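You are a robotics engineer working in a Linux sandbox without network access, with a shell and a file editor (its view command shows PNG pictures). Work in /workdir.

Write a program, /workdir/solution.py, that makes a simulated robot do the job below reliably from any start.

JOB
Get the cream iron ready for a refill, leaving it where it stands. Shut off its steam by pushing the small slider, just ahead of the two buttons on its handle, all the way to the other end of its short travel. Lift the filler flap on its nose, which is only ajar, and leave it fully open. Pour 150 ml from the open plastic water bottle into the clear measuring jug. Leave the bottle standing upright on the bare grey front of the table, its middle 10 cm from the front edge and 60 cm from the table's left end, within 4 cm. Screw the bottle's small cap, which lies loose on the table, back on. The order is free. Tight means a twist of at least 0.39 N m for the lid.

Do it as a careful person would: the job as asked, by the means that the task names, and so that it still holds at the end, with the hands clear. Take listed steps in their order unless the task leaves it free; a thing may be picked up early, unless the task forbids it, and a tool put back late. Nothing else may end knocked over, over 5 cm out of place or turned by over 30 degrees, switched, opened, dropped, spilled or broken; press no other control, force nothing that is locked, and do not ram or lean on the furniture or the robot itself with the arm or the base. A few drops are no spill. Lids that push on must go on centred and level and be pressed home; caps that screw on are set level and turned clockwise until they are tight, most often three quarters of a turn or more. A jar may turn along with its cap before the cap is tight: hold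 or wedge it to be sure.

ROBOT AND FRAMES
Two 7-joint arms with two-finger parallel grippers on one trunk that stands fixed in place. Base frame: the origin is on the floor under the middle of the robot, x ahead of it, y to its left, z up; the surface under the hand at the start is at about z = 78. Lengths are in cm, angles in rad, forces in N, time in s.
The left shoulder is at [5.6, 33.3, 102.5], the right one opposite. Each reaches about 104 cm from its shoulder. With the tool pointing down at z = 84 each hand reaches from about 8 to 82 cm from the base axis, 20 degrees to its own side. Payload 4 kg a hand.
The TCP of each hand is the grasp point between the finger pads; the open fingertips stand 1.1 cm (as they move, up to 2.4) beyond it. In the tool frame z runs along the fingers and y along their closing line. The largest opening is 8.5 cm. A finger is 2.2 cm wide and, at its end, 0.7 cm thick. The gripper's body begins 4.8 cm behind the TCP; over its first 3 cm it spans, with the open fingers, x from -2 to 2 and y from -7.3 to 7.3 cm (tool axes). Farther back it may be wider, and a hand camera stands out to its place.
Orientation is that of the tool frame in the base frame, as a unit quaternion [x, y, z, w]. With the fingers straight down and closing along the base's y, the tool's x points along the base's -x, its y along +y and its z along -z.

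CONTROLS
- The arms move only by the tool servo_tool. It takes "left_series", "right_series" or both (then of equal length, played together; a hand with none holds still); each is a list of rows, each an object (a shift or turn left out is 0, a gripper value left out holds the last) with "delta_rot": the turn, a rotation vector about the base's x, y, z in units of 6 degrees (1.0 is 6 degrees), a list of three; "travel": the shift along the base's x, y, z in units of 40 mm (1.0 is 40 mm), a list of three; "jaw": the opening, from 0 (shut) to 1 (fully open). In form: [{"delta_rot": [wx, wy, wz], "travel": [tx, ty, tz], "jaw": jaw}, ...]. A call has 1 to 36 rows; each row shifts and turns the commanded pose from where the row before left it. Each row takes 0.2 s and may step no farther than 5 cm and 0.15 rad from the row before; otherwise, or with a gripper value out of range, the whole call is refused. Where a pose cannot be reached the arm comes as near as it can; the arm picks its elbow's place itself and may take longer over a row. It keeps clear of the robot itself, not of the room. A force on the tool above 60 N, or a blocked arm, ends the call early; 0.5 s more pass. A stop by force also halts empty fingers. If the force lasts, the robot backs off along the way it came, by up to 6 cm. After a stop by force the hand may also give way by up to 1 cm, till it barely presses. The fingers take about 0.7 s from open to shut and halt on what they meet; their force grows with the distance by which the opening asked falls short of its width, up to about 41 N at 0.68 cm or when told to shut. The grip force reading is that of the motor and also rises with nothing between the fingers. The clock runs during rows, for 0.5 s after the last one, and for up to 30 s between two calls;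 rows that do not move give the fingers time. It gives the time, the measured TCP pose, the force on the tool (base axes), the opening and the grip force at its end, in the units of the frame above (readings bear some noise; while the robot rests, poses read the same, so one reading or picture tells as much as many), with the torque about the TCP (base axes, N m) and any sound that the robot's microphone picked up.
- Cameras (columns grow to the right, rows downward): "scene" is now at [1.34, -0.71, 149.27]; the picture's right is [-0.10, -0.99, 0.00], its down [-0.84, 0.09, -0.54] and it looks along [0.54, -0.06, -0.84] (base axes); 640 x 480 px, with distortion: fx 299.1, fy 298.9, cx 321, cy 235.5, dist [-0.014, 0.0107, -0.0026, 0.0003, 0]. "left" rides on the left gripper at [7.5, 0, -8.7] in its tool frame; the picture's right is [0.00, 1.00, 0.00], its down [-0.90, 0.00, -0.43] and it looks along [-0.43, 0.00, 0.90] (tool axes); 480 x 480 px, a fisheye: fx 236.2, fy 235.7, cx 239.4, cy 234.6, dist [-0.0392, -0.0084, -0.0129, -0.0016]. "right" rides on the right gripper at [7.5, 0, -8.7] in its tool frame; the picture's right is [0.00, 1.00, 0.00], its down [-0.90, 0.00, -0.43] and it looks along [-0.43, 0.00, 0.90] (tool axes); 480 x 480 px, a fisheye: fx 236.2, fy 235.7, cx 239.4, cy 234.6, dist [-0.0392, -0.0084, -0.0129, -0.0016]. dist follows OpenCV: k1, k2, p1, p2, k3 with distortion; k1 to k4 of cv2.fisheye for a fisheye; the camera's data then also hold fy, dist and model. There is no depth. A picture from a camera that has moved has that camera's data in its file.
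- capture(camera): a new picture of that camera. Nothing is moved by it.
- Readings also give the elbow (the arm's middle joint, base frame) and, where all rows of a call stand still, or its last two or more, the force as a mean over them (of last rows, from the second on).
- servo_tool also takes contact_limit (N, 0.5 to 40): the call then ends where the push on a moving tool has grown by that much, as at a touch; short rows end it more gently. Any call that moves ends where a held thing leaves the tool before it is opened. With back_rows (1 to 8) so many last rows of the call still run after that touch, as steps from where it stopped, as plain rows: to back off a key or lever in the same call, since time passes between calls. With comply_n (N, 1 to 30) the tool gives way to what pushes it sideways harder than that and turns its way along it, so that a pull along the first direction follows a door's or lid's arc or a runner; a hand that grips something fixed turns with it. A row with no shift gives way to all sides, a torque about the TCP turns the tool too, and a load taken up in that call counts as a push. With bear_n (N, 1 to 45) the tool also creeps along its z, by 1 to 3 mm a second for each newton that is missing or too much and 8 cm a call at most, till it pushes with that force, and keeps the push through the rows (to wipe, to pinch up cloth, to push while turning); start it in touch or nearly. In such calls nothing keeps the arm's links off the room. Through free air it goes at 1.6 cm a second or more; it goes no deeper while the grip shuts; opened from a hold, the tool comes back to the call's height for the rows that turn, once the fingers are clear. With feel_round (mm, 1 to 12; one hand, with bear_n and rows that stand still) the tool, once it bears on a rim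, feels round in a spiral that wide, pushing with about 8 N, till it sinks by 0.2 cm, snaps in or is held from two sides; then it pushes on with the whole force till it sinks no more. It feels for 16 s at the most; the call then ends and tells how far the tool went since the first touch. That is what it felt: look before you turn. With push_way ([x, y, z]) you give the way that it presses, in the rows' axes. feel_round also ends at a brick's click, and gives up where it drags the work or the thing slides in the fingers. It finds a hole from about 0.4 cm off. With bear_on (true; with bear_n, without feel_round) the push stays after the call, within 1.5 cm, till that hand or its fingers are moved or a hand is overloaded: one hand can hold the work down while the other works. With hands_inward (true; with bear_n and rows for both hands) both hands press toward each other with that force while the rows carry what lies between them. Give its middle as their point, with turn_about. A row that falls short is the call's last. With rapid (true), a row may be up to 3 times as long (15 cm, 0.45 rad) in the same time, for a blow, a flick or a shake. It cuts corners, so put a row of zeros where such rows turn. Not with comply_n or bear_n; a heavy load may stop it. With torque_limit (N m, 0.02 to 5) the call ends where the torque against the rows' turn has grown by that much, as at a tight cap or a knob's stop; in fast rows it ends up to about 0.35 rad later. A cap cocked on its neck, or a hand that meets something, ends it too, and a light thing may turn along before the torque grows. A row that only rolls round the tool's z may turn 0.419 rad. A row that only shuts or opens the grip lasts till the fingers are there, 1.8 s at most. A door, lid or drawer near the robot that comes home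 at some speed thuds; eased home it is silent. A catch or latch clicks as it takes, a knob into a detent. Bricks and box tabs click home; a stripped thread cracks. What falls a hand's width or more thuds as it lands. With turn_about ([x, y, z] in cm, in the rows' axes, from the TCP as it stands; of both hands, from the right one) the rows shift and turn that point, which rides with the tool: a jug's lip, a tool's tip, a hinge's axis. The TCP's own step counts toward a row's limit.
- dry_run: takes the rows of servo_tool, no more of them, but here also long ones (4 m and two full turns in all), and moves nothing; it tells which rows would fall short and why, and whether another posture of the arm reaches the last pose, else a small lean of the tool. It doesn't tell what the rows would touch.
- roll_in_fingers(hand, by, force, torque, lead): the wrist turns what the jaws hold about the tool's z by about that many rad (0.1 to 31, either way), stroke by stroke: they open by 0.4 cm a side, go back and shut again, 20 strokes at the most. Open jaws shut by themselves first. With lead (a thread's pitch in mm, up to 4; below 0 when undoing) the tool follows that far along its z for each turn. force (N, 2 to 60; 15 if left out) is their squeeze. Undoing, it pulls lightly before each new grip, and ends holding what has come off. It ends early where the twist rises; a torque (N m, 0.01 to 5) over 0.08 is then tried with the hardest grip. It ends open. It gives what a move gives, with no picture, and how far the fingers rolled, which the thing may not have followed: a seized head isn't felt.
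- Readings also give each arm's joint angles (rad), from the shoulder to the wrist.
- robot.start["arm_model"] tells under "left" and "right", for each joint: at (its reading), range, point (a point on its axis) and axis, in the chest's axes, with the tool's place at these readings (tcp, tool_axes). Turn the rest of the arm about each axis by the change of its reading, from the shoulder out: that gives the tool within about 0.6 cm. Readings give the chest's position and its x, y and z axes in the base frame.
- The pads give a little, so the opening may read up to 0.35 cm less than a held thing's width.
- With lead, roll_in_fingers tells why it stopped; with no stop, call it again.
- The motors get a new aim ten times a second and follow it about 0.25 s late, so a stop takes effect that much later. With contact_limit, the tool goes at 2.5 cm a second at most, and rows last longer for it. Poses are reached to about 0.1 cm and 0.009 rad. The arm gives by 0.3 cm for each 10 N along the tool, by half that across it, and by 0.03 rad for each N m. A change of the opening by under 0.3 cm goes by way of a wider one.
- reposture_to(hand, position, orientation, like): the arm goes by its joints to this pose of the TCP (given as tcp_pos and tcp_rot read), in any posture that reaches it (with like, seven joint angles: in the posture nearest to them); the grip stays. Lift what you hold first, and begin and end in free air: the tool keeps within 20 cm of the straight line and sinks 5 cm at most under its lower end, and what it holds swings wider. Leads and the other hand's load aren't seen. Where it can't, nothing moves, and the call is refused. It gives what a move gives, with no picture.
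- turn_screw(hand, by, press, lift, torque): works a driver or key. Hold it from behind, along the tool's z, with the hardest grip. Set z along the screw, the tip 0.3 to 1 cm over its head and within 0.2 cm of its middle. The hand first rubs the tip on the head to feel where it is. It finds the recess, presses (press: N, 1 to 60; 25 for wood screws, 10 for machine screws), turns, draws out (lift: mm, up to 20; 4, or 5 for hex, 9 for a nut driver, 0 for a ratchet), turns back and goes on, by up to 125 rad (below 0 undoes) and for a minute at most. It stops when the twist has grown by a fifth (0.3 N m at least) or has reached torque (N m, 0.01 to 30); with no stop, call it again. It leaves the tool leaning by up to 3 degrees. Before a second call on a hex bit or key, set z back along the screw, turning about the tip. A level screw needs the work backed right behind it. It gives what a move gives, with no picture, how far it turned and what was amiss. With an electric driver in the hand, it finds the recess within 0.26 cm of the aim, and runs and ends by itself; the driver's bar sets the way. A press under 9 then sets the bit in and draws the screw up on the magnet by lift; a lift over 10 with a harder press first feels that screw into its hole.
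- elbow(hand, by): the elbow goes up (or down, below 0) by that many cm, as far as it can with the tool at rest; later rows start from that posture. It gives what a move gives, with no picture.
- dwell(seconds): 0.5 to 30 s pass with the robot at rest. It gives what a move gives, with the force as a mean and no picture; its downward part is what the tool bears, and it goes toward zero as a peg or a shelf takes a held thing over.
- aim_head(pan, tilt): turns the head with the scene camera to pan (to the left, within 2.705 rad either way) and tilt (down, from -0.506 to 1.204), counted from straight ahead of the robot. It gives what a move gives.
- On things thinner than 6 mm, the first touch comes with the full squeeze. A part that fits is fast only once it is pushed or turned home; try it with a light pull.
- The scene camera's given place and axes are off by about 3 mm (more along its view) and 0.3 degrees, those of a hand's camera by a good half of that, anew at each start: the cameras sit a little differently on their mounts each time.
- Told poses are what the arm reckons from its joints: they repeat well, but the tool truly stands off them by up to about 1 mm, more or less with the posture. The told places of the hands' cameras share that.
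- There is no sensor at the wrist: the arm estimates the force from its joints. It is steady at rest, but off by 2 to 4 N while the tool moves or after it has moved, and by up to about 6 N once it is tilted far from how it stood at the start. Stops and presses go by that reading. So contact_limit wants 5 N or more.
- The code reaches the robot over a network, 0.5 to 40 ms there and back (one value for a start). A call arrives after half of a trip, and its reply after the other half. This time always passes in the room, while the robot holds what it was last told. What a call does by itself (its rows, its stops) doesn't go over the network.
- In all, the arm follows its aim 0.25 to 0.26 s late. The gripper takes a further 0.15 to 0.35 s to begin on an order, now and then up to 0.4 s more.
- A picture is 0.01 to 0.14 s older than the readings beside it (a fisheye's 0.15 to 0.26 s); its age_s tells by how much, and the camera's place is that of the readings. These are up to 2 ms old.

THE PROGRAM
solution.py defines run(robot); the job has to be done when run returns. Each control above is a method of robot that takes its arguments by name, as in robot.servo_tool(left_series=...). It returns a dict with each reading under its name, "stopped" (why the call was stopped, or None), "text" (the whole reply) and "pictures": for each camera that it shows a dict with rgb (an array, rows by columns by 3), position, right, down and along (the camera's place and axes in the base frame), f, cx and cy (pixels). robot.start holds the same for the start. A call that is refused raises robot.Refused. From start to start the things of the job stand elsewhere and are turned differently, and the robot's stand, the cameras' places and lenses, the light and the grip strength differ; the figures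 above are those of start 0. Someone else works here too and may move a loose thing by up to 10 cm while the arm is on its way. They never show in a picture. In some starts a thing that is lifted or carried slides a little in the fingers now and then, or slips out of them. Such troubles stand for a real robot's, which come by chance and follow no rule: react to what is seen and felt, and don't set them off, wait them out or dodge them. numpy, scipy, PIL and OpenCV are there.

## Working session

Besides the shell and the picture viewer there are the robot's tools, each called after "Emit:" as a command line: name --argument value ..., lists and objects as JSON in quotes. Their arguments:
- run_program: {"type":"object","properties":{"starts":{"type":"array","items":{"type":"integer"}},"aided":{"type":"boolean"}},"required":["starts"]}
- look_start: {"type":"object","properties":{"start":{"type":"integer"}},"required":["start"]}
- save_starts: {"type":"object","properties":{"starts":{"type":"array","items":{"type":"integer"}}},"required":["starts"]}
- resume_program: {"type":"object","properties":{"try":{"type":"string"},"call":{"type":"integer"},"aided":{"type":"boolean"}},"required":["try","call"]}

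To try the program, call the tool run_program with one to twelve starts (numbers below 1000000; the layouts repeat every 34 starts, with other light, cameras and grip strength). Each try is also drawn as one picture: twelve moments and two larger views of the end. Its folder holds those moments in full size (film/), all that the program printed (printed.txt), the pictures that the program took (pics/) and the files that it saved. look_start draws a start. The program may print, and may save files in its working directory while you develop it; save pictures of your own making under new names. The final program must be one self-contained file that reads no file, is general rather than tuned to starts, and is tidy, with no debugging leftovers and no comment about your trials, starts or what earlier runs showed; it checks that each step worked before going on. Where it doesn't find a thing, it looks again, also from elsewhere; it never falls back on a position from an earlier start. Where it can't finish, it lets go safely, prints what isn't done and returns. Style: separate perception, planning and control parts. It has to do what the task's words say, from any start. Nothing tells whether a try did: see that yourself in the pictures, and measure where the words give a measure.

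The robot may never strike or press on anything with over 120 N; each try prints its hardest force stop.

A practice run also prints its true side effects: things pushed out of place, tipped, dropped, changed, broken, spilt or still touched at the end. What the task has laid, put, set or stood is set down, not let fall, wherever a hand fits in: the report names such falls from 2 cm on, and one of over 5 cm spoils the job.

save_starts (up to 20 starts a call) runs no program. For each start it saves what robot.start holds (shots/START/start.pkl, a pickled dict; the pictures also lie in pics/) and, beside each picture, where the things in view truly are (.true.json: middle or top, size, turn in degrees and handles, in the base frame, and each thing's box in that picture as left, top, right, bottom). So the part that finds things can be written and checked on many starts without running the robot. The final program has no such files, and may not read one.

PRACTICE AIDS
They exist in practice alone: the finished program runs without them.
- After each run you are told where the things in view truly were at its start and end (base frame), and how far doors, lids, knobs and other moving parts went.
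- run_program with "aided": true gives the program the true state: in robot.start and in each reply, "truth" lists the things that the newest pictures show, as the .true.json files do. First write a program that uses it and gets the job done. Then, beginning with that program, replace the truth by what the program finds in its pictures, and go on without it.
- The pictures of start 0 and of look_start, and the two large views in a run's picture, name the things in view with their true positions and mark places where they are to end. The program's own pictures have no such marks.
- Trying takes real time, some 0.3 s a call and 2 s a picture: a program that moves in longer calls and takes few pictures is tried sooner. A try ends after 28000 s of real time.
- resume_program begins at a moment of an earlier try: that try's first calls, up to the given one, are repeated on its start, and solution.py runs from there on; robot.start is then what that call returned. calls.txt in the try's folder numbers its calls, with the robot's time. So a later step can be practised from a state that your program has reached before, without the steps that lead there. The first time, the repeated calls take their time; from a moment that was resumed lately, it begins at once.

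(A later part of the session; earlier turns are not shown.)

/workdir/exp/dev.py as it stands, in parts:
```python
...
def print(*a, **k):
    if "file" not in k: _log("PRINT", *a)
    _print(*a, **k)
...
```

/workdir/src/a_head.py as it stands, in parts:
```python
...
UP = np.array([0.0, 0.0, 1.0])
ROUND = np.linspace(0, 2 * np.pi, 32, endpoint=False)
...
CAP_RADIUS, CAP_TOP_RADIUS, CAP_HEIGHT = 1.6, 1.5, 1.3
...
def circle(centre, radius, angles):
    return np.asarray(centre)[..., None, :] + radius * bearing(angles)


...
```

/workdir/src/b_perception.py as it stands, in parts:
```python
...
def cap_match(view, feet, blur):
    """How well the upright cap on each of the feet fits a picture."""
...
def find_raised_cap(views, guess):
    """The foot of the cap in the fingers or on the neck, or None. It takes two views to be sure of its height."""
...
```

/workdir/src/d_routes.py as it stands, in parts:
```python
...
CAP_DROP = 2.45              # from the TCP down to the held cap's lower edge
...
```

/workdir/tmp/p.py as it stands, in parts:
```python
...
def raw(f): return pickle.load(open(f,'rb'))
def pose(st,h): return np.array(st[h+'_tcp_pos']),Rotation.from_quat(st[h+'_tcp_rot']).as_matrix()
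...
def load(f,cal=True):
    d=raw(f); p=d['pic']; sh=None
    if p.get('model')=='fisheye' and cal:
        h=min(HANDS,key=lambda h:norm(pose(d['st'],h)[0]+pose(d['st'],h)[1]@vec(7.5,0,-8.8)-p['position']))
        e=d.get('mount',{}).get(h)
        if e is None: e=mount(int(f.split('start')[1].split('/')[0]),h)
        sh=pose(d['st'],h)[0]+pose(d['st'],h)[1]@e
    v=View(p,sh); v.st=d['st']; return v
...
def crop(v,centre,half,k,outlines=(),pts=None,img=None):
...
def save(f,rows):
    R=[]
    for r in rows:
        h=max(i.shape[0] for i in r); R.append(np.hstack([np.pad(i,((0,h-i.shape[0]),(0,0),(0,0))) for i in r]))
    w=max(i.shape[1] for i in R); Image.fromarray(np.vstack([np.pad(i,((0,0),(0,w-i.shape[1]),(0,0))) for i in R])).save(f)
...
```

```bash
cd /workdir; for s in 2 11 12 18 29 30; do echo "== $s"; grep -A26 -m1 "find_neck" runs/011_start$s/log.txt | grep -v " leg \|^.\{15\}p0.._[a-z]* [a-z_<]*$" | sed 's/ q \[[^]]*\]//' | cut -c1-210 | head -19; done
```

```text
== 2
[ 252.0   935]    find_neck [31.87  0.05 98.07] score 0.44/0.3 
[ 254.1   941] servo_ r 7 [ 31.89   0.02 102.97] w 3.14 F [ 0.3 -0.6  1. ] 
[ 255.1   945] p064_right held_cap<seat_cap<cap_bottle C([31.8, 0.0, 101.2], 0, '')
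[ 255.1   947]    find_raised_cap [ 31.79   0.   100.7 ] score 0.32/0.3 
[ 256.5   952] servo_ r 4 [ 31.96   0.15 101.92] w 3.14 F [ 0.1 -1.9  1.3] 
[ 274.1  1007] servo_ r 3 [ 32.37   0.06 101.12] w 3.14 F [-7.2  1.3  8.1]  the right tool went since the first touch: [0.41, -0.05, 0.03]
[ 275.1  1013] p066_right held_cap<seat_cap<cap_bottle B([32.1, 0.1, 88.7], 1, '') C([32.3, 0.0, 99.3], 1, '')
[ 275.1  1015]    find_raised_cap [32.28  0.04 98.8 ] score 0.27/0.3 REJECTED
[ 275.1  1015] PRINT While screwing the cap on: the cap does not sit level between the fingers.
[ 276.7  1021] servo_ r 5 [ 32.79  -0.15 106.95] w 3.14 F [ 0.3 -0.7  0. ] 
[ 277.9  1025] servo_ l 1 [31.91  0.11 89.44] w 8.51 F [1.2 1.2 0. ] 
[ 277.9  1026] PLAN left ['withdraw_stage'] 500 0.7s (1, {'back': 10.16, 'x': 0.79, 'y': 2.9, 'height': 110.0})
[ 281.3  1036] servo_ l 11 [33.93  9.97 90.9 ] w 8.51 F [-0.3  1.2 -1. ] 
[ 285.8  1048] servo_ l 20 [ 34.68  12.89 110.06] w 8.51 F [-0.2  2.5 -1.9] 
[ 285.8  1049] PLAN left ['park_stage'] 500 0.2s (1, {'heading': -0.1})
[ 288.7  1056] repost l 0 [ 42.21  28.43 110.31] w 8.51 F [-0.5 -0.5  0. ] 
[ 291.4  1063] repost l 0 [ 37.96  42.02 121.99] w 8.51 F [-0.3  0.3 -1.1] 
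[ 294.6  1070] servo_ r 13 [ 34.14  22.   107.2 ] w 3.14 F [ 0.7 -1.7  0.7] 
[ 298.1  1080] servo_ r 15 [34.12 21.97 81.26] w 3.14 F [ 0.2 -1.1  2. ] 
== 11
[ 203.8   761]    find_neck [31.44 -0.17 98.06] score 0.48/0.3 
[ 205.8   765] servo_ r 7 [ 31.47  -0.19 102.82] w 3.12 F [0.7 1.1 1.4] 
[ 206.9   769] p050_right held_cap<seat_cap<cap_bottle B([31.5, -0.2, 88.7], 0, '') C([31.5, -0.2, 101.1], 0, '')
[ 206.9   770]    find_raised_cap [ 31.4   -0.2  100.57] score 0.38/0.3 
[ 208.3   773] servo_ r 4 [ 31.46  -0.17 101.97] w 3.12 F [-0.3  0.2  0.8] 
[ 225.8   825] servo_ r 3 [ 31.63  -0.35 101.07] w 3.12 F [-3.5  3.5  8.3]  the right tool went since the first touch: [0.13, -0.18, 0.01]
[ 226.8   829] p052_right held_cap<seat_cap<cap_bottle B([31.6, -0.3, 88.7], 0, '') C([31.7, -0.3, 99.3], 0, '')
[ 226.8   831]    find_raised_cap [31.63 -0.31 98.81] score 0.32/0.3 
[ 230.6   841] servo_ r 10 [ 31.65  -0.38 100.92] w 3.12 F [-1.5  4.1  7.2] 
[ 231.6   845] p054_right held_cap<tighten_cap<cap_bottle C([31.6, -0.3, 99.2], 0, '')
[ 231.6   846]    find_raised_cap [31.67 -0.32 98.64] score 0.39/0.3 
[ 248.4   888] roll_i r 0 [ 31.49  -0.36 100.73] w 4.64 F [ 1.1 -0.2 -0.3] the twist at the wrist rose to the torque asked for fingers rolled: 2.182 strokes: 3
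[ 250.6   895] servo_ r 8 [ 31.51  -0.33 107.81] w 4.64 F [ 0.3  0.4 -0.2] 
[ 251.6   900] p056_left cap_bottle B([31.5, -0.2, 88.7], 0, '') C([31.5, -0.2, 99.0], 0, '')
[ 251.6   902]    find_raised_cap [31.4  -0.23 98.5 ] score 0.50/0.3 
[ 253.0   904] servo_ l 1 [31.51 -0.12 89.53] w 8.48 F [0.4 1.2 4.5] 
[ 255.9   909] servo_ l 12 [38.91  7.78 91.05] w 8.48 F [-1.2  0.   4.6] 
[ 256.9   912] p058_left leave_bottle<cap_bottle B([31.5, -0.2, 88.6], 0, '')
[ 256.9   912]    find_bottle [31.43 -0.18 78.  ] score 0.88/0.5 
== 12
[ 197.9   744]    find_neck [32.11  0.34 97.95] score 0.49/0.3 
[ 199.9   749] servo_ l 7 [ 32.11   0.29 102.9 ] w 3.13 F [0.3 1.3 0. ] 
[ 200.9   754] p050_left held_cap<seat_cap<cap_bottle C([32.0, 0.3, 101.6], 0, '')
[ 200.9   755]    find_raised_cap [ 32.04   0.25 100.92] score 0.40/0.3 
[ 202.6   759] servo_ l 5 [ 32.16   0.37 101.53] w 3.13 F [0.2 0.7 0.2] 
[ 220.1   808] servo_ l 3 [ 32.37   0.41 100.65] w 3.13 F [-3.5 -1.   7. ]  the left tool went since the first touch: [0.22, 0.04, 0.01]
[ 221.1   812] p052_left held_cap<seat_cap<cap_bottle B([32.1, 0.4, 88.7], 1, '') C([32.3, 0.4, 99.3], 1, '')
[ 221.1   814]    find_raised_cap [32.28  0.35 98.71] score 0.33/0.3 
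[ 224.8   826] servo_ l 10 [ 32.24   0.3  100.49] w 3.13 F [-4.6 -1.2  8. ] 
[ 225.8   830] p054_left held_cap<tighten_cap<cap_bottle C([32.2, 0.4, 99.2], 0, '')
[ 225.8   831]    find_raised_cap [32.22  0.38 98.55] score 0.35/0.3 
[ 242.3   874] roll_i l 0 [ 32.27   0.37 100.37] w 4.64 F [-1.   0.5  0.3] the twist at the wrist rose to the torque asked for fingers rolled: 2.129 strokes: 3
[ 244.4   879] servo_ l 8 [ 32.33   0.33 107.39] w 4.64 F [-0.5 -0.3  0.1] 
[ 245.4   882] p056_left cap_bottle B([32.1, 0.4, 88.6], 0, '') C([32.1, 0.4, 99.0], 0, '')
[ 245.4   883]    find_raised_cap [31.92  0.46 98.37] score 0.59/0.3 
[ 246.6   886] servo_ r 1 [32.02  0.26 89.47] w 8.53 F [ 0.  -0.1 -2. ] 
[ 249.6   891] servo_ r 12 [39.11 -8.02 91.01] w 8.53 F [-1.7  0.4 -1.8] 
[ 250.6   894]    find_bottle [31.91  0.4  78.  ] score 0.89/0.5 
[ 253.3   899] servo_ r 11 [ 40.47  -9.51 110.01] w 8.53 F [-0.8  0.1 -1.5] 
== 18
[ 196.2   742]    find_neck [36.42  0.22 98.08] score 0.51/0.3 
[ 198.2   747] servo_ l 7 [ 36.4    0.22 103.01] w 3.12 F [ 1.4  0.2 -0.5] 
[ 199.2   750] p050_left held_cap<seat_cap<cap_bottle C([36.4, 0.2, 101.5], 0, '')
[ 199.2   751]    find_raised_cap [ 36.36   0.12 100.99] score 0.39/0.3 
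[ 200.8   756] servo_ l 5 [ 36.49   0.32 101.64] w 3.12 F [ 0.  -1.4 -1.2] 
[ 207.3   776] servo_ l 3 [ 36.22   0.36 100.81] w 3.12 F [ 2.2  0.  -0.9] stopped in row 3 (left hand): it sank and bears again, or is held from two sides; the commanded pose is now the measured one the left t
[ 208.3   780] p052_left held_cap<seat_cap<cap_bottle B([36.2, 0.4, 88.7], 0, '') C([36.2, 0.3, 99.3], 0, '')
[ 208.3   781]    find_raised_cap [36.19  0.29 98.77] score 0.32/0.3 
[ 213.3   796] servo_ l 10 [ 36.23   0.42 100.64] w 3.12 F [0.3 2.  9. ] 
[ 214.3   800] p054_left held_cap<tighten_cap<cap_bottle B([36.3, 0.3, 88.7], 0, '') C([36.2, 0.3, 99.2], 0, '')
[ 214.3   801]    find_raised_cap [35.86  0.67 98.84] score 0.33/0.3 
[ 241.1   873] roll_i l 0 [ 36.31   0.42 100.46] w 4.59 F [ 1.1 -0.6 -1.3] the twist at the wrist rose to the torque asked for fingers rolled: 2.443 strokes: 3
[ 243.2   879] servo_ l 8 [ 36.33   0.44 107.55] w 4.59 F [ 0.1 -0.4 -2.1] 
[ 244.2   883] p056_left cap_bottle B([36.2, 0.4, 88.7], 0, '') C([36.2, 0.4, 99.0], 0, '')
[ 244.2   884]    find_raised_cap [36.27  0.28 98.5 ] score 0.57/0.3 
[ 245.6   886] servo_ r 1 [36.23  0.35 89.54] w 8.52 F [ 0.3 -2.2  0.2] 
[ 248.5   890] servo_ r 12 [42.54 -8.48 91.03] w 8.52 F [ 0.2 -2.2  1. ] 
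[ 249.5   892] p058_right leave_bottle<cap_bottle B([36.3, 0.4, 88.6], 0, '') C([36.3, 0.4, 99.0], 0, '')
[ 249.5   893]    find_bottle [36.19  0.32 78.  ] score 0.89/0.5 
== 29
[ 198.1   737]    find_neck [36.58  5.41 98.04] score 0.53/0.3 
[ 200.2   742] servo_ r 7 [ 36.55   5.34 102.93] w 3.12 F [-0.5 -0.4  1.1] 
[ 201.3   746] p050_right held_cap<seat_cap<cap_bottle C([36.5, 5.3, 101.2], 0, '')
[ 201.3   747]    find_raised_cap [ 36.48   5.45 100.65] score 0.43/0.3 
[ 202.8   750] servo_ r 4 [ 36.65   5.34 101.98] w 3.12 F [ 0.2 -1.1  2.6] 
[ 220.3   802] servo_ r 3 [ 36.62   4.8  101.09] w 3.12 F [-0.7  8.3  8.5]  the right tool went since the first touch: [-0.03, -0.52, 0.03]
[ 221.3   807] p052_right held_cap<seat_cap<cap_bottle B([36.6, 5.0, 88.7], 1, '') C([36.5, 4.8, 99.3], 1, '')
[ 221.3   809]    find_raised_cap [36.51  4.93 98.85] score 0.37/0.3 
[ 225.1   822] servo_ r 10 [ 36.66   4.74 100.93] w 3.12 F [0.1 7.4 8.7] 
[ 226.1   826] p054_right held_cap<tighten_cap<cap_bottle C([36.6, 4.8, 99.2], 1, '')
[ 226.1   828]    find_raised_cap [36.66  4.89 97.73] score 0.21/0.3 REJECTED
[ 226.1   828] PRINT While screwing the cap on: the cap does not sit level between the fingers.
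[ 228.3   834] servo_ r 5 [ 36.35   4.53 102.71] w 3.16 F [ 1.9 -2.7 -0.9] stopped in row 5 (right hand): the arm was blocked; the commanded pose is now the measured one stops so far: 1
[ 228.3   834] PRINT While letting go: the right hand did not arrive (stopped in row 5 (right hand): the arm was blocked; the commanded pose is now the measured one).
[ 229.5   837] servo_ l 3 [35.95  4.32 90.61] w 5.8 F [1.9 2.3 9.9]  stops so far: 1
[ 231.0   841] servo_ l 5 [35.91  4.34 90.3 ] w 5.8 F [0.4 1.8 2.5] stopped in row 5 (left hand): the force on the tool changed by as much as was asked; the commanded pose now lies on the row's line, as far alo
[ 232.6   846] servo_ l 4 [35.86  4.33 89.99] w 5.8 F [1.3 2.7 2.1] stopped in row 4 (left hand): the force on the tool changed by as much as was asked; the commanded pose now lies on the row's line, as far alo
[ 233.5   850] servo_ l 2 [35.83  4.32 89.82] w 5.8 F [1.8 1.9 6.2]  stops so far: 1
[ 234.7   854] servo_ l 1 [35.78  4.34 89.7 ] w 8.52 F [0.3 1.4 3.3]  stops so far: 1
== 30
[ 274.0   866]    find_neck [31.7   4.98 98.13] score 0.46/0.3 
[ 276.0   871] servo_ l 7 [ 31.75   4.99 102.95] w 3.12 F [ 0.8  1.9 -0.1] 
[ 277.0   874] p063_left held_cap<seat_cap<cap_bottle C([31.7, 4.9, 101.6], 0, '')
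[ 277.0   876]    find_raised_cap [ 31.88   4.96 101.16] score 0.36/0.3 
[ 278.6   881] servo_ l 5 [ 31.57   4.97 101.59] w 3.12 F [ 0.1 -0.7  0.6] 
[ 296.4   942] servo_ l 3 [ 31.85   5.05 100.72] w 3.12 F [-4.9  1.   9.7]  the left tool went since the first touch: [0.26, 0.03, 0.01]
[ 297.4   948] p065_left held_cap<seat_cap<cap_bottle B([31.7, 5.0, 88.7], 1, '') C([31.8, 5.0, 99.3], 1, '')
[ 297.4   950]    find_raised_cap [31.89  5.03 98.83] score 0.31/0.3 
[ 301.1   964] servo_ l 10 [ 31.83   5.1  100.56] w 3.12 F [-3.9  0.1  8.2] 
[ 302.1   971] p067_left held_cap<tighten_cap<cap_bottle C([31.8, 5.1, 99.2], 0, '')
[ 302.1   973]    find_raised_cap [31.68  5.16 98.  ] score 0.29/0.3 REJECTED
[ 302.1   973] PRINT While screwing the cap on: the cap does not sit level between the fingers.
[ 303.8   978] servo_ l 5 [ 31.93   5.26 105.69] w 3.12 F [ -2.5  -1.6 -27.6] 
[ 303.8   978] PRINT While letting go: the left hand did not arrive (out of reach).
[ 304.7   980] servo_ r 2 [31.42  5.21 90.27] w 6.04 F [ 5.7  2.7 27.1] 
[ 306.0   984] servo_ r 3 [31.43  5.15 90.  ] w 6.0 F [ 2.6  1.4 -1.1] stopped in row 3 (right hand): the force on the tool changed by as much as was asked; the commanded pose now lies on the row's line, as far
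[ 306.9   987] servo_ r 2 [31.47  5.09 89.88] w 5.96 F [3.7 2.2 2.4] 
[ 307.6   989] servo_ r 1 [31.42  5.07 89.82] w 5.96 F [3.6 0.4 5.4] 
[ 309.6   993] servo_ r 1 [31.42  5.13 89.91] w 8.52 F [ 1.4 -1.5  1.4] 
```

```bash
cd /workdir; cat tmp/b6.py; cat > tmp/b8.py <<'E'
exec(open('/workdir/tmp/p.py').read())
rows=[]
for run in sorted(glob.glob('runs/011_*')):
    fs=sorted(glob.glob(run+'/p*.pkl')); ch=[raw(f)['chain'] for f in fs]
    idx=[i for i,c in enumerate(ch) if 'seat_cap' in c and 'held_cap' in c]
    if not idx: continue
    a,b=load(fs[idx[0]]),load(fs[idx[1]]); T={x['name']:x for x in a.st['truth']}
    tf=np.array(T['lid']['centre'])-0.65*UP
    h=fs[idx[0]].split('_')[-1][:-4]
    f=find_raised_cap([a,b],pose(a.st,h)[0]-CAP_DROP*UP)
    print(run,tf,f,[round(float(cap_match(v,f[None],1.0)[0]),2) for v in (a,b)])
    rows.append([crop(v,f+0.6*UP,40,3,pts=np.vstack([circle(f,CAP_RADIUS,ROUND),circle(f+CAP_HEIGHT*UP,CAP_TOP_RADIUS,ROUND)])) for v in (a,b)])
save('tmp/o.png',[rows[i]+(rows[i+1] if i+1<len(rows) else []) for i in range(0,len(rows),2)])
E
OMP_NUM_THREADS=1 python3 tmp/b8.py
```

```text
exec(open('/workdir/tmp/p.py').read())
rows=[]; R2=[]
for s in (2,11,12,18,24,29,30):
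    fs=sorted(glob.glob(f'runs/011_start{s}/p*.pkl')); ch=[raw(f)['chain'] for f in fs]
    i=[i for i,c in enumerate(ch) if c[:2]==['held_cap','seat_cap']][0]
    t,b=load(fs[i]),load(fs[i+1]); T={x['name']:x for x in t.st['truth']}; c=np.array(T['lid']['centre'])-0.65*UP
    rows.append(crop(t,c,56,2)); R2.append(crop(b,c-0.9*UP,80,1.4))
    print(s,[round(float(cap_match(v,c[None],1.0)[0]),2) for v in (t,b)])
save('tmp/a.png',[rows,R2])
runs/011_start11 [ 31.5   -0.2  100.45] [ 31.4   -0.2  100.57] [0.47, 0.3]
runs/011_start12 [ 32.     0.3  100.95] [ 32.04   0.25 100.92] [0.54, 0.26]
runs/011_start18 [ 36.4    0.2  100.85] [ 36.36   0.12 100.99] [0.53, 0.24]
runs/011_start2 [ 31.8    0.   100.55] [ 31.79   0.   100.7 ] [0.32, 0.32]
runs/011_start24 [ 36.4    0.   100.45] [ 36.47   0.05 100.57] [0.58, 0.35]
runs/011_start29 [ 36.5    5.3  100.55] [ 36.48   5.45 100.65] [0.57, 0.29]
runs/011_start30 [ 31.7    4.9  100.95] [ 31.88   4.96 101.16] [0.52, 0.2]
runs/011_start32 [ 32.     0.9  100.55] [ 32.05   0.88 100.64] [0.54, 0.34]
```

View /workdir/tmp/o.png

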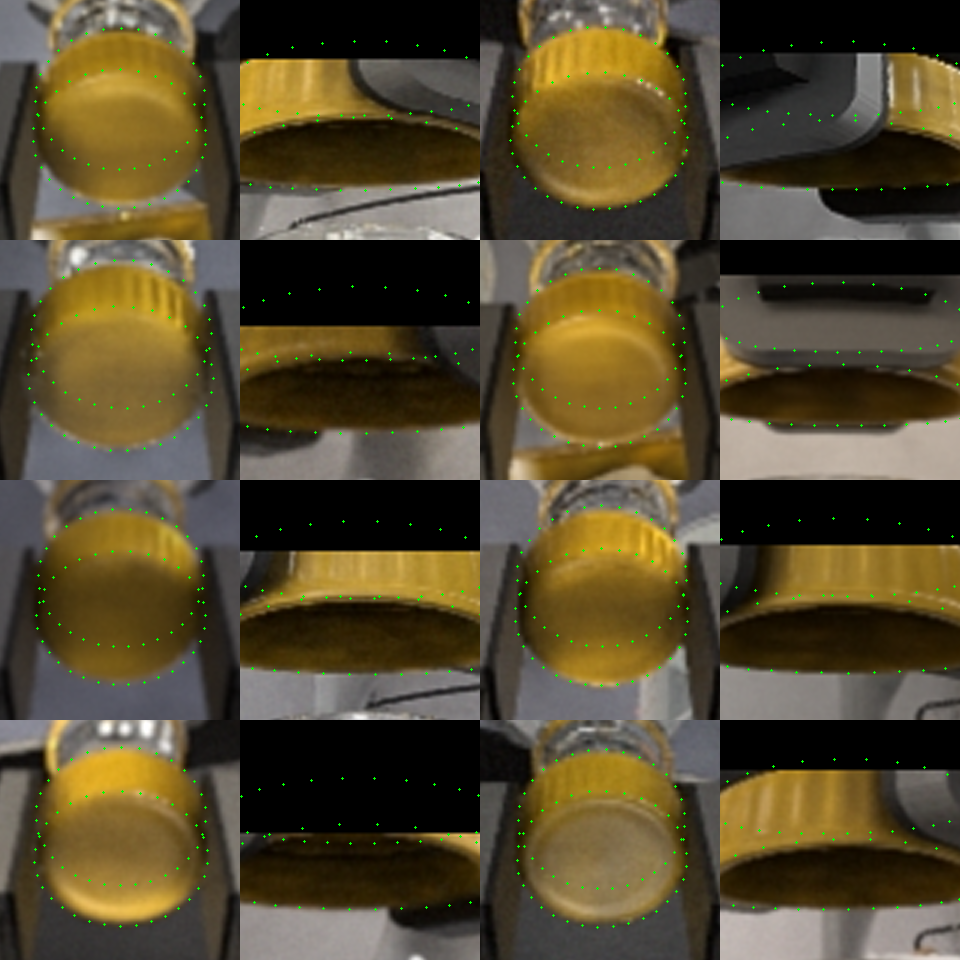

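```bash
cd /workdir; cat src/c_plan.py
```

```text
# ======================================================================================
# Planning: arm model, obstacles, and a search over families of routes
# ======================================================================================

class ArmModel:
    """Kinematics of one arm, for many postures at once."""

    TURN_WEIGHT = 30.0

    def __init__(self, hand, model, chest_pos, chest_axes):
        self.hand = hand
        self.zero = np.array(model["at"])
        self.low, self.high = np.array(model["range"]).T
        self.points = np.array(model["point"]) @ chest_axes + chest_pos
        self.axes = unit(np.array(model["axis"]) @ chest_axes)
        self.tcp = np.array(model["tcp"]) @ chest_axes + chest_pos
        self.tool = Rotation.from_matrix((np.array(model["tool_axes"]) @ chest_axes).T).as_matrix()
        self.skew = np.cross(np.eye(3), self.axes[:, None, :])
        self.shoulder = self.points[1]

    def forward(self, postures):
        """TCP place, tool frame, and each joint's place and axis."""
        angle = (postures - self.zero)[..., None, None]
        turns = np.eye(3) + np.sin(angle) * self.skew + (1 - np.cos(angle)) * (self.skew @ self.skew)
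        rot, place = turns[:, 0], np.tile(self.points[0], (len(postures), 1))
        places, axes = [place], [rot @ self.axes[0]]
        for i in range(1, 7):
            place = place + rot @ (self.points[i] - self.points[i - 1])
            places.append(place)
            axes.append(rot @ self.axes[i])
            rot = rot @ turns[:, i]
        tcp = place + rot @ (self.tcp - self.points[6])
        return tcp, rot @ self.tool, np.stack(places, axis=1), np.stack(axes, axis=1)

    def solve(self, pos, rot, postures, rounds):
        """Least joint motion toward the poses, as the servo does it; tells which got there."""
        for _ in range(rounds):
            tcp, tool, places, axes = self.forward(postures)
            error = np.hstack([pos - tcp, self.TURN_WEIGHT * turn_between(tool, rot)])
            rates = np.concatenate([np.cross(axes, tcp[:, None] - places), self.TURN_WEIGHT * axes], axis=2)
            gram = np.swapaxes(rates, 1, 2) @ rates + np.eye(6)
            step = (rates @ np.linalg.solve(gram, error[..., None]))[..., 0]
            step *= np.minimum(1.0, 0.5 / (np.abs(step).max(axis=1) + 1e-9))[:, None]
            postures = np.clip(postures + step, self.low, self.high)
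        return postures, norm(error) < 0.5

    def strain(self, postures):
        """Cost of being near a joint's end or near full stretch."""
        margin = np.minimum(postures - self.low, self.high - postures)
        margin[:, 3] = np.minimum(margin[:, 3] + 0.1, postures[:, 3] - 0.15)
        cost = (np.maximum(0.0, 0.35 - margin) ** 2).sum(axis=1) * 100
        return np.where(margin.min(axis=1) < 0.06, np.inf, cost)

    def spheres(self, postures, opening=8.5, load=None):
        """Centres and radii of spheres that cover the arm, then the hand, then its load."""
        tcp, tool, places, _ = self.forward(postures)
        links = np.einsum("sj,njk->nsk", LINK_SPHERES[:, :3], places[:, [1, 3, 5]])
        side = opening / 2
        fingers = [(0, s * y, z, r) for s in (-1, 1) for y, z, r in
                   ((side + 0.3, 0.6, 1.3), (side + 1.0, -2.0, 1.7), (3.0 + side / 2, -5.5, 2.3))]
        carried = np.vstack([WRIST_SPHERES, fingers] + ([] if load is None else [load]))
        centres = tcp[:, None] + carried[:, :3] @ np.swapaxes(tool, 1, 2)
        return np.concatenate([links, centres], axis=1), np.r_[LINK_SPHERES[:, 3], carried[:, 3]]


# Weights of shoulder, elbow and wrist, and a radius.
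LINK_SPHERES = np.array([(1 - t, t, 0, 5.5) for t in (0.35, 0.55, 0.75)] + [(0, 1, 0, 7.5)]
                        + [(0, 1 - t, t, 5.0) for t in (0.25, 0.5, 0.75)] + [(0, 0, 1, 6.8)])
# Tool frame: x, y, z and a radius. The last two are the palm and the hand camera.
WRIST_SPHERES = np.array([(0, 0, -24, 4.6), (0, 0, -18, 4.6), (5.5, -2.5, -16, 3.0), (5.5, 2.5, -16, 3.0),
                          (0, 0, -13, 4.2), (0, 0, -8.5, 3.8), (8.2, 0, -10.2, 2.8)])
FIRST_HAND_SPHERE = len(LINK_SPHERES) + len(WRIST_SPHERES) - 2


def cylinder(centre, radius, top):
    def distance(points):
        out = norm(points[..., :2] - centre[:2]) - radius
        above = points[..., 2] - top
        return np.hypot(np.maximum(out, 0), np.maximum(above, 0)) + np.minimum(np.maximum(out, above), 0)
    return distance


def box(origin, heading, low, high):
    frame = rotation(heading * UP)

    def distance(points):
        local = (points - origin) @ frame
        out = np.maximum(np.array(low) - local, local - np.array(high))
        return norm(np.maximum(out, 0)) + np.minimum(out.max(axis=-1), 0)
    return distance


def balls(centres, radii):
    def distance(points):
        squared = (points ** 2).sum(-1)[..., None] - 2 * points @ centres.T + (centres ** 2).sum(-1)
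        return (np.sqrt(np.maximum(squared, 0)) - radii).min(axis=-1)
    return distance


@dataclass
class Leg:
    """One straight piece of a route, given by the pose at its end."""
    pos: np.ndarray
    rot: np.ndarray
    near: tuple = ()          # things that the hand and its load are meant to come close to
    opening: float = 8.5
    load: np.ndarray = None   # spheres in the tool frame
    gone: tuple = ()          # things that have left their place by then


@dataclass
class Plan:
    hand: str
    choice: dict
    parts: list       # the legs of each stage
    postures: list    # at the end of each leg
    cost: float


@dataclass
class Trials:
    """Many plans for the first stages of a route."""
    cost: np.ndarray
    choices: np.ndarray
    postures: np.ndarray
    parent: np.ndarray    # which plan for one stage less each continues

    def __getitem__(self, rows):
        return Trials(*(field[rows] for field in vars(self).values()))

    def __add__(self, other):
        return Trials(*map(np.concatenate, zip(vars(self).values(), vars(other).values())))


class Planner:
    """Finds, for one arm among named obstacles, routes and ways between postures.

    A route is a list of stages. A stage is the ranges of its choices, and a function that turns the
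    leg before it and columns of choices into legs and a cost of its own.
    Routes begin at the present pose or above `clutter`, which covers all that may stand on the table;
    ways keep above it.
    """

    LEAST_GAP, GOOD_GAP = 0.8, 5.0
    FAILED = 1e4

    def __init__(self, arm, obstacles, clutter, posture, rng):
        self.arm, self.obstacles, self.clutter, self.posture, self.rng = arm, obstacles, clutter, posture, rng

    def gaps(self, postures, leg=Leg(None, None)):
        centres, radii = self.arm.spheres(postures, leg.opening, leg.load)
        gaps = np.full(centres.shape[:2], np.inf)
        for name, distance in self.obstacles:
            if name not in leg.gone:
                end = FIRST_HAND_SPHERE if name in leg.near else None
                gaps[:, :end] = np.minimum(gaps[:, :end], distance(centres[:, :end]) - radii[:end])
        return gaps

    def headroom(self, postures):
        centres, radii = self.arm.spheres(postures)
        return (self.clutter(centres) - radii).min(axis=1)

    def cost(self, postures, leg, least):
        gaps = self.gaps(postures, leg)
        cost = (np.maximum(0.0, self.GOOD_GAP - gaps) ** 2).sum(axis=1) * 0.3 + self.arm.strain(postures)
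        return np.where((gaps < least).any(axis=1), np.inf, cost)

    def trace(self, postures, legs, cost, tight):
        """The cost of following the legs from these postures, and the postures after each but the first.

        A failure costs more the sooner it comes. From a `tight` place, the first leg only must not get nearer to anything.
        """
        passed_by = np.empty((len(cost), 0, 7))
        live = np.flatnonzero(np.isfinite(cost))
        for index, (start, leg) in enumerate(zip(legs, legs[1:])):
            least = np.minimum(self.gaps(postures[:1], leg) - 0.3, self.LEAST_GAP) if tight and not index else self.LEAST_GAP
            postures = postures.copy()
            shift, turn = leg.pos - start.pos, turn_between(start.rot, leg.rot)
            steps = int(max(norm(shift[live]).max(initial=0) / 3, norm(turn[live]).max(initial=0) / 0.2)) + 1
            worst = np.zeros(len(cost))
            for share in np.arange(1, steps + 1) / steps:
                if not len(live):
                    break
                moved, reached = self.arm.solve(start.pos[live] + share * shift[live],
                                                rotation(share * turn[live]) @ start.rot[live], postures[live], 3)
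                here = np.where(reached, self.cost(moved, leg, least), np.inf)
                passed = np.isfinite(here)
                cost[live] += np.where(passed, 0.5 * norm(moved - postures[live]), self.FAILED * (1 + len(legs) - index - share))
                postures[live] = moved
                live = live[passed]
                worst[live] = np.maximum(worst[live], here[passed])
            cost += worst
            passed_by = np.concatenate([passed_by, postures[:, None]], axis=1)
        return cost, passed_by

    @staticmethod
    def lay_out(route, pose, choices):
        """The legs of each stage for rows of choices, led by the present pose; and the last stage's own cost."""
        def spread(leg):
            return replace(leg, pos=np.broadcast_to(leg.pos, (len(choices), 3)), rot=np.broadcast_to(leg.rot, (len(choices), 3, 3)))
        parts, columns = [[pose and spread(Leg(*pose))]], iter(choices.T)
        for ranges, build in route:
            legs, cost = build(parts[-1][-1], **dict(zip(ranges, columns)))
            parts.append([spread(leg) for leg in legs])
        return parts, cost

    def extend(self, before, route, pose, hint, count):
        """Clear plans for the route, best first, from those for all but its last stage.

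        Each round tries new choices, and varies the best ones so far.
        """
        ranges = route[-1][0]
        low, high = np.array(list(ranges.values()), float).T
        found, good_rounds, half = None, 0, count // 2
        for _ in range(8):
            parents = (len(before.cost) * self.rng.random(count) ** 2).astype(int)
            new = self.rng.uniform(low, high, (count, len(low)))
            seeds = self.rng.uniform([-2, -0.5, -2, 0.6, -3, -2, -3], [2, 1.6, 2, 2.4, 3, 2, 3], (count, 7))
            noise = self.rng.choice([0.015, 0.06], (half, 1)) * self.rng.normal(size=(half, len(low))) * (high - low)
            if found is not None and len(found.cost):
                varied = found[(min(len(found.cost), 150) * self.rng.random(half) ** 2).astype(int)]
                parents[:half], new[:half] = varied.parent, varied.choices[:, -len(low):] + noise
                seeds[:half] = varied.postures[:, 1] + 0.25 * self.rng.normal(size=(half, 7))
            elif hint and all(name in hint for name in ranges):
                new[:half] = np.array([hint[name] for name in ranges]) + noise
            so_far = before[parents]
            choices = np.hstack([so_far.choices, np.clip(new, low, high)])
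            parts, cost = self.lay_out(route, pose, choices)
            legs, cost, postures = parts[-2][-1:] + parts[-1], cost + so_far.cost, so_far.postures
            if legs[0] is None:
                legs = legs[1:]
                seeds, reached = self.arm.solve(legs[0].pos, legs[0].rot, seeds, 20)
                reached &= self.headroom(seeds) > 0
                cost += np.where(reached, self.cost(seeds, legs[0], self.LEAST_GAP), np.inf) + 0.5 * norm(seeds - self.posture)
                postures = np.concatenate([postures, seeds[:, None]], axis=1)
            cost, passed_by = self.trace(postures[:, -1], legs, cost, pose is not None and len(route) == 1)
            trials = Trials(cost, choices, np.concatenate([postures, passed_by], axis=1), parents)
            found = trials if found is None else found + trials
            found = found[np.argsort(found.cost)[:np.isfinite(found.cost).sum()]]
            good_rounds += bool((found.cost < self.FAILED).any())
            if good_rounds == 3:
                break
        return found[found.cost < self.FAILED]

    def search(self, route, pose=None, hint=None, count=500):
        """The best plan for a route, from the present pose if that is given, or None."""
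        trials = Trials(np.zeros(1), np.empty((1, 0)), self.posture[None, None], np.zeros(1, int))
        for depth in range(len(route)):
            trials = self.extend(trials, route[:depth + 1], pose, hint, count)
            if not len(trials.cost):
                return None
        parts = [[replace(leg, pos=leg.pos[0], rot=leg.rot[0]) for leg in legs]
                 for legs in self.lay_out(route, pose, trials.choices[:1])[0][1:]]
        names = [name for ranges, _ in route for name in ranges]
        return Plan(self.arm.hand, dict(zip(names, trials.choices[0])), parts, list(trials.postures[0, 1:]), trials.cost[0])

    def way_to(self, goal, detour=0.0):
        """Postures to pass on a clear way to `goal` by the joints, strewn by at least `detour` about the direct one; or None."""
        def room(postures):
            return np.stack([self.gaps(postures).min(axis=1), self.headroom(postures) + 2.0], axis=1)

        start, count = self.posture, 200
        start_room, goal_room = room(np.array([start, goal])) - 0.3
        shares = np.linspace(0, 1, 15)[:, None]
        for spread in np.maximum([0.0, 0.3, 0.3, 0.6, 0.6, 1.0, 1.0, 1.4], detour):
            tries = count if spread else 1
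            vias = start + (self.rng.uniform(0, 0.5, (tries, 1, 1)) + np.array([[0], [0.5]])) * (goal - start)
            vias += spread * (self.rng.normal(size=(tries, 1, 7)) * 0.7 + self.rng.normal(size=(tries, 2, 7)) * 0.4)
            vias = np.clip(vias, self.arm.low + 0.1, self.arm.high - 0.1)
            stops = np.concatenate([np.tile(start, (tries, 1, 1)), vias, np.tile(goal, (tries, 1, 1))], axis=1)
            passed = (stops[:, :-1, None] + shares * np.diff(stops, axis=1)[:, :, None]).reshape(-1, 7)
            wanted = np.minimum(start_room + 6 * norm(passed - start)[:, None], goal_room + 6 * norm(passed - goal)[:, None])
            clear = (room(passed) >= np.minimum(wanted, self.GOOD_GAP)).reshape(tries, -1).all(axis=1)
            if clear.any():
                lengths = np.where(clear, norm(np.diff(stops, axis=1)).sum(axis=1), np.inf)
                return list(stops[np.argmin(lengths), 1:]) if spread else [goal]
        return None
```

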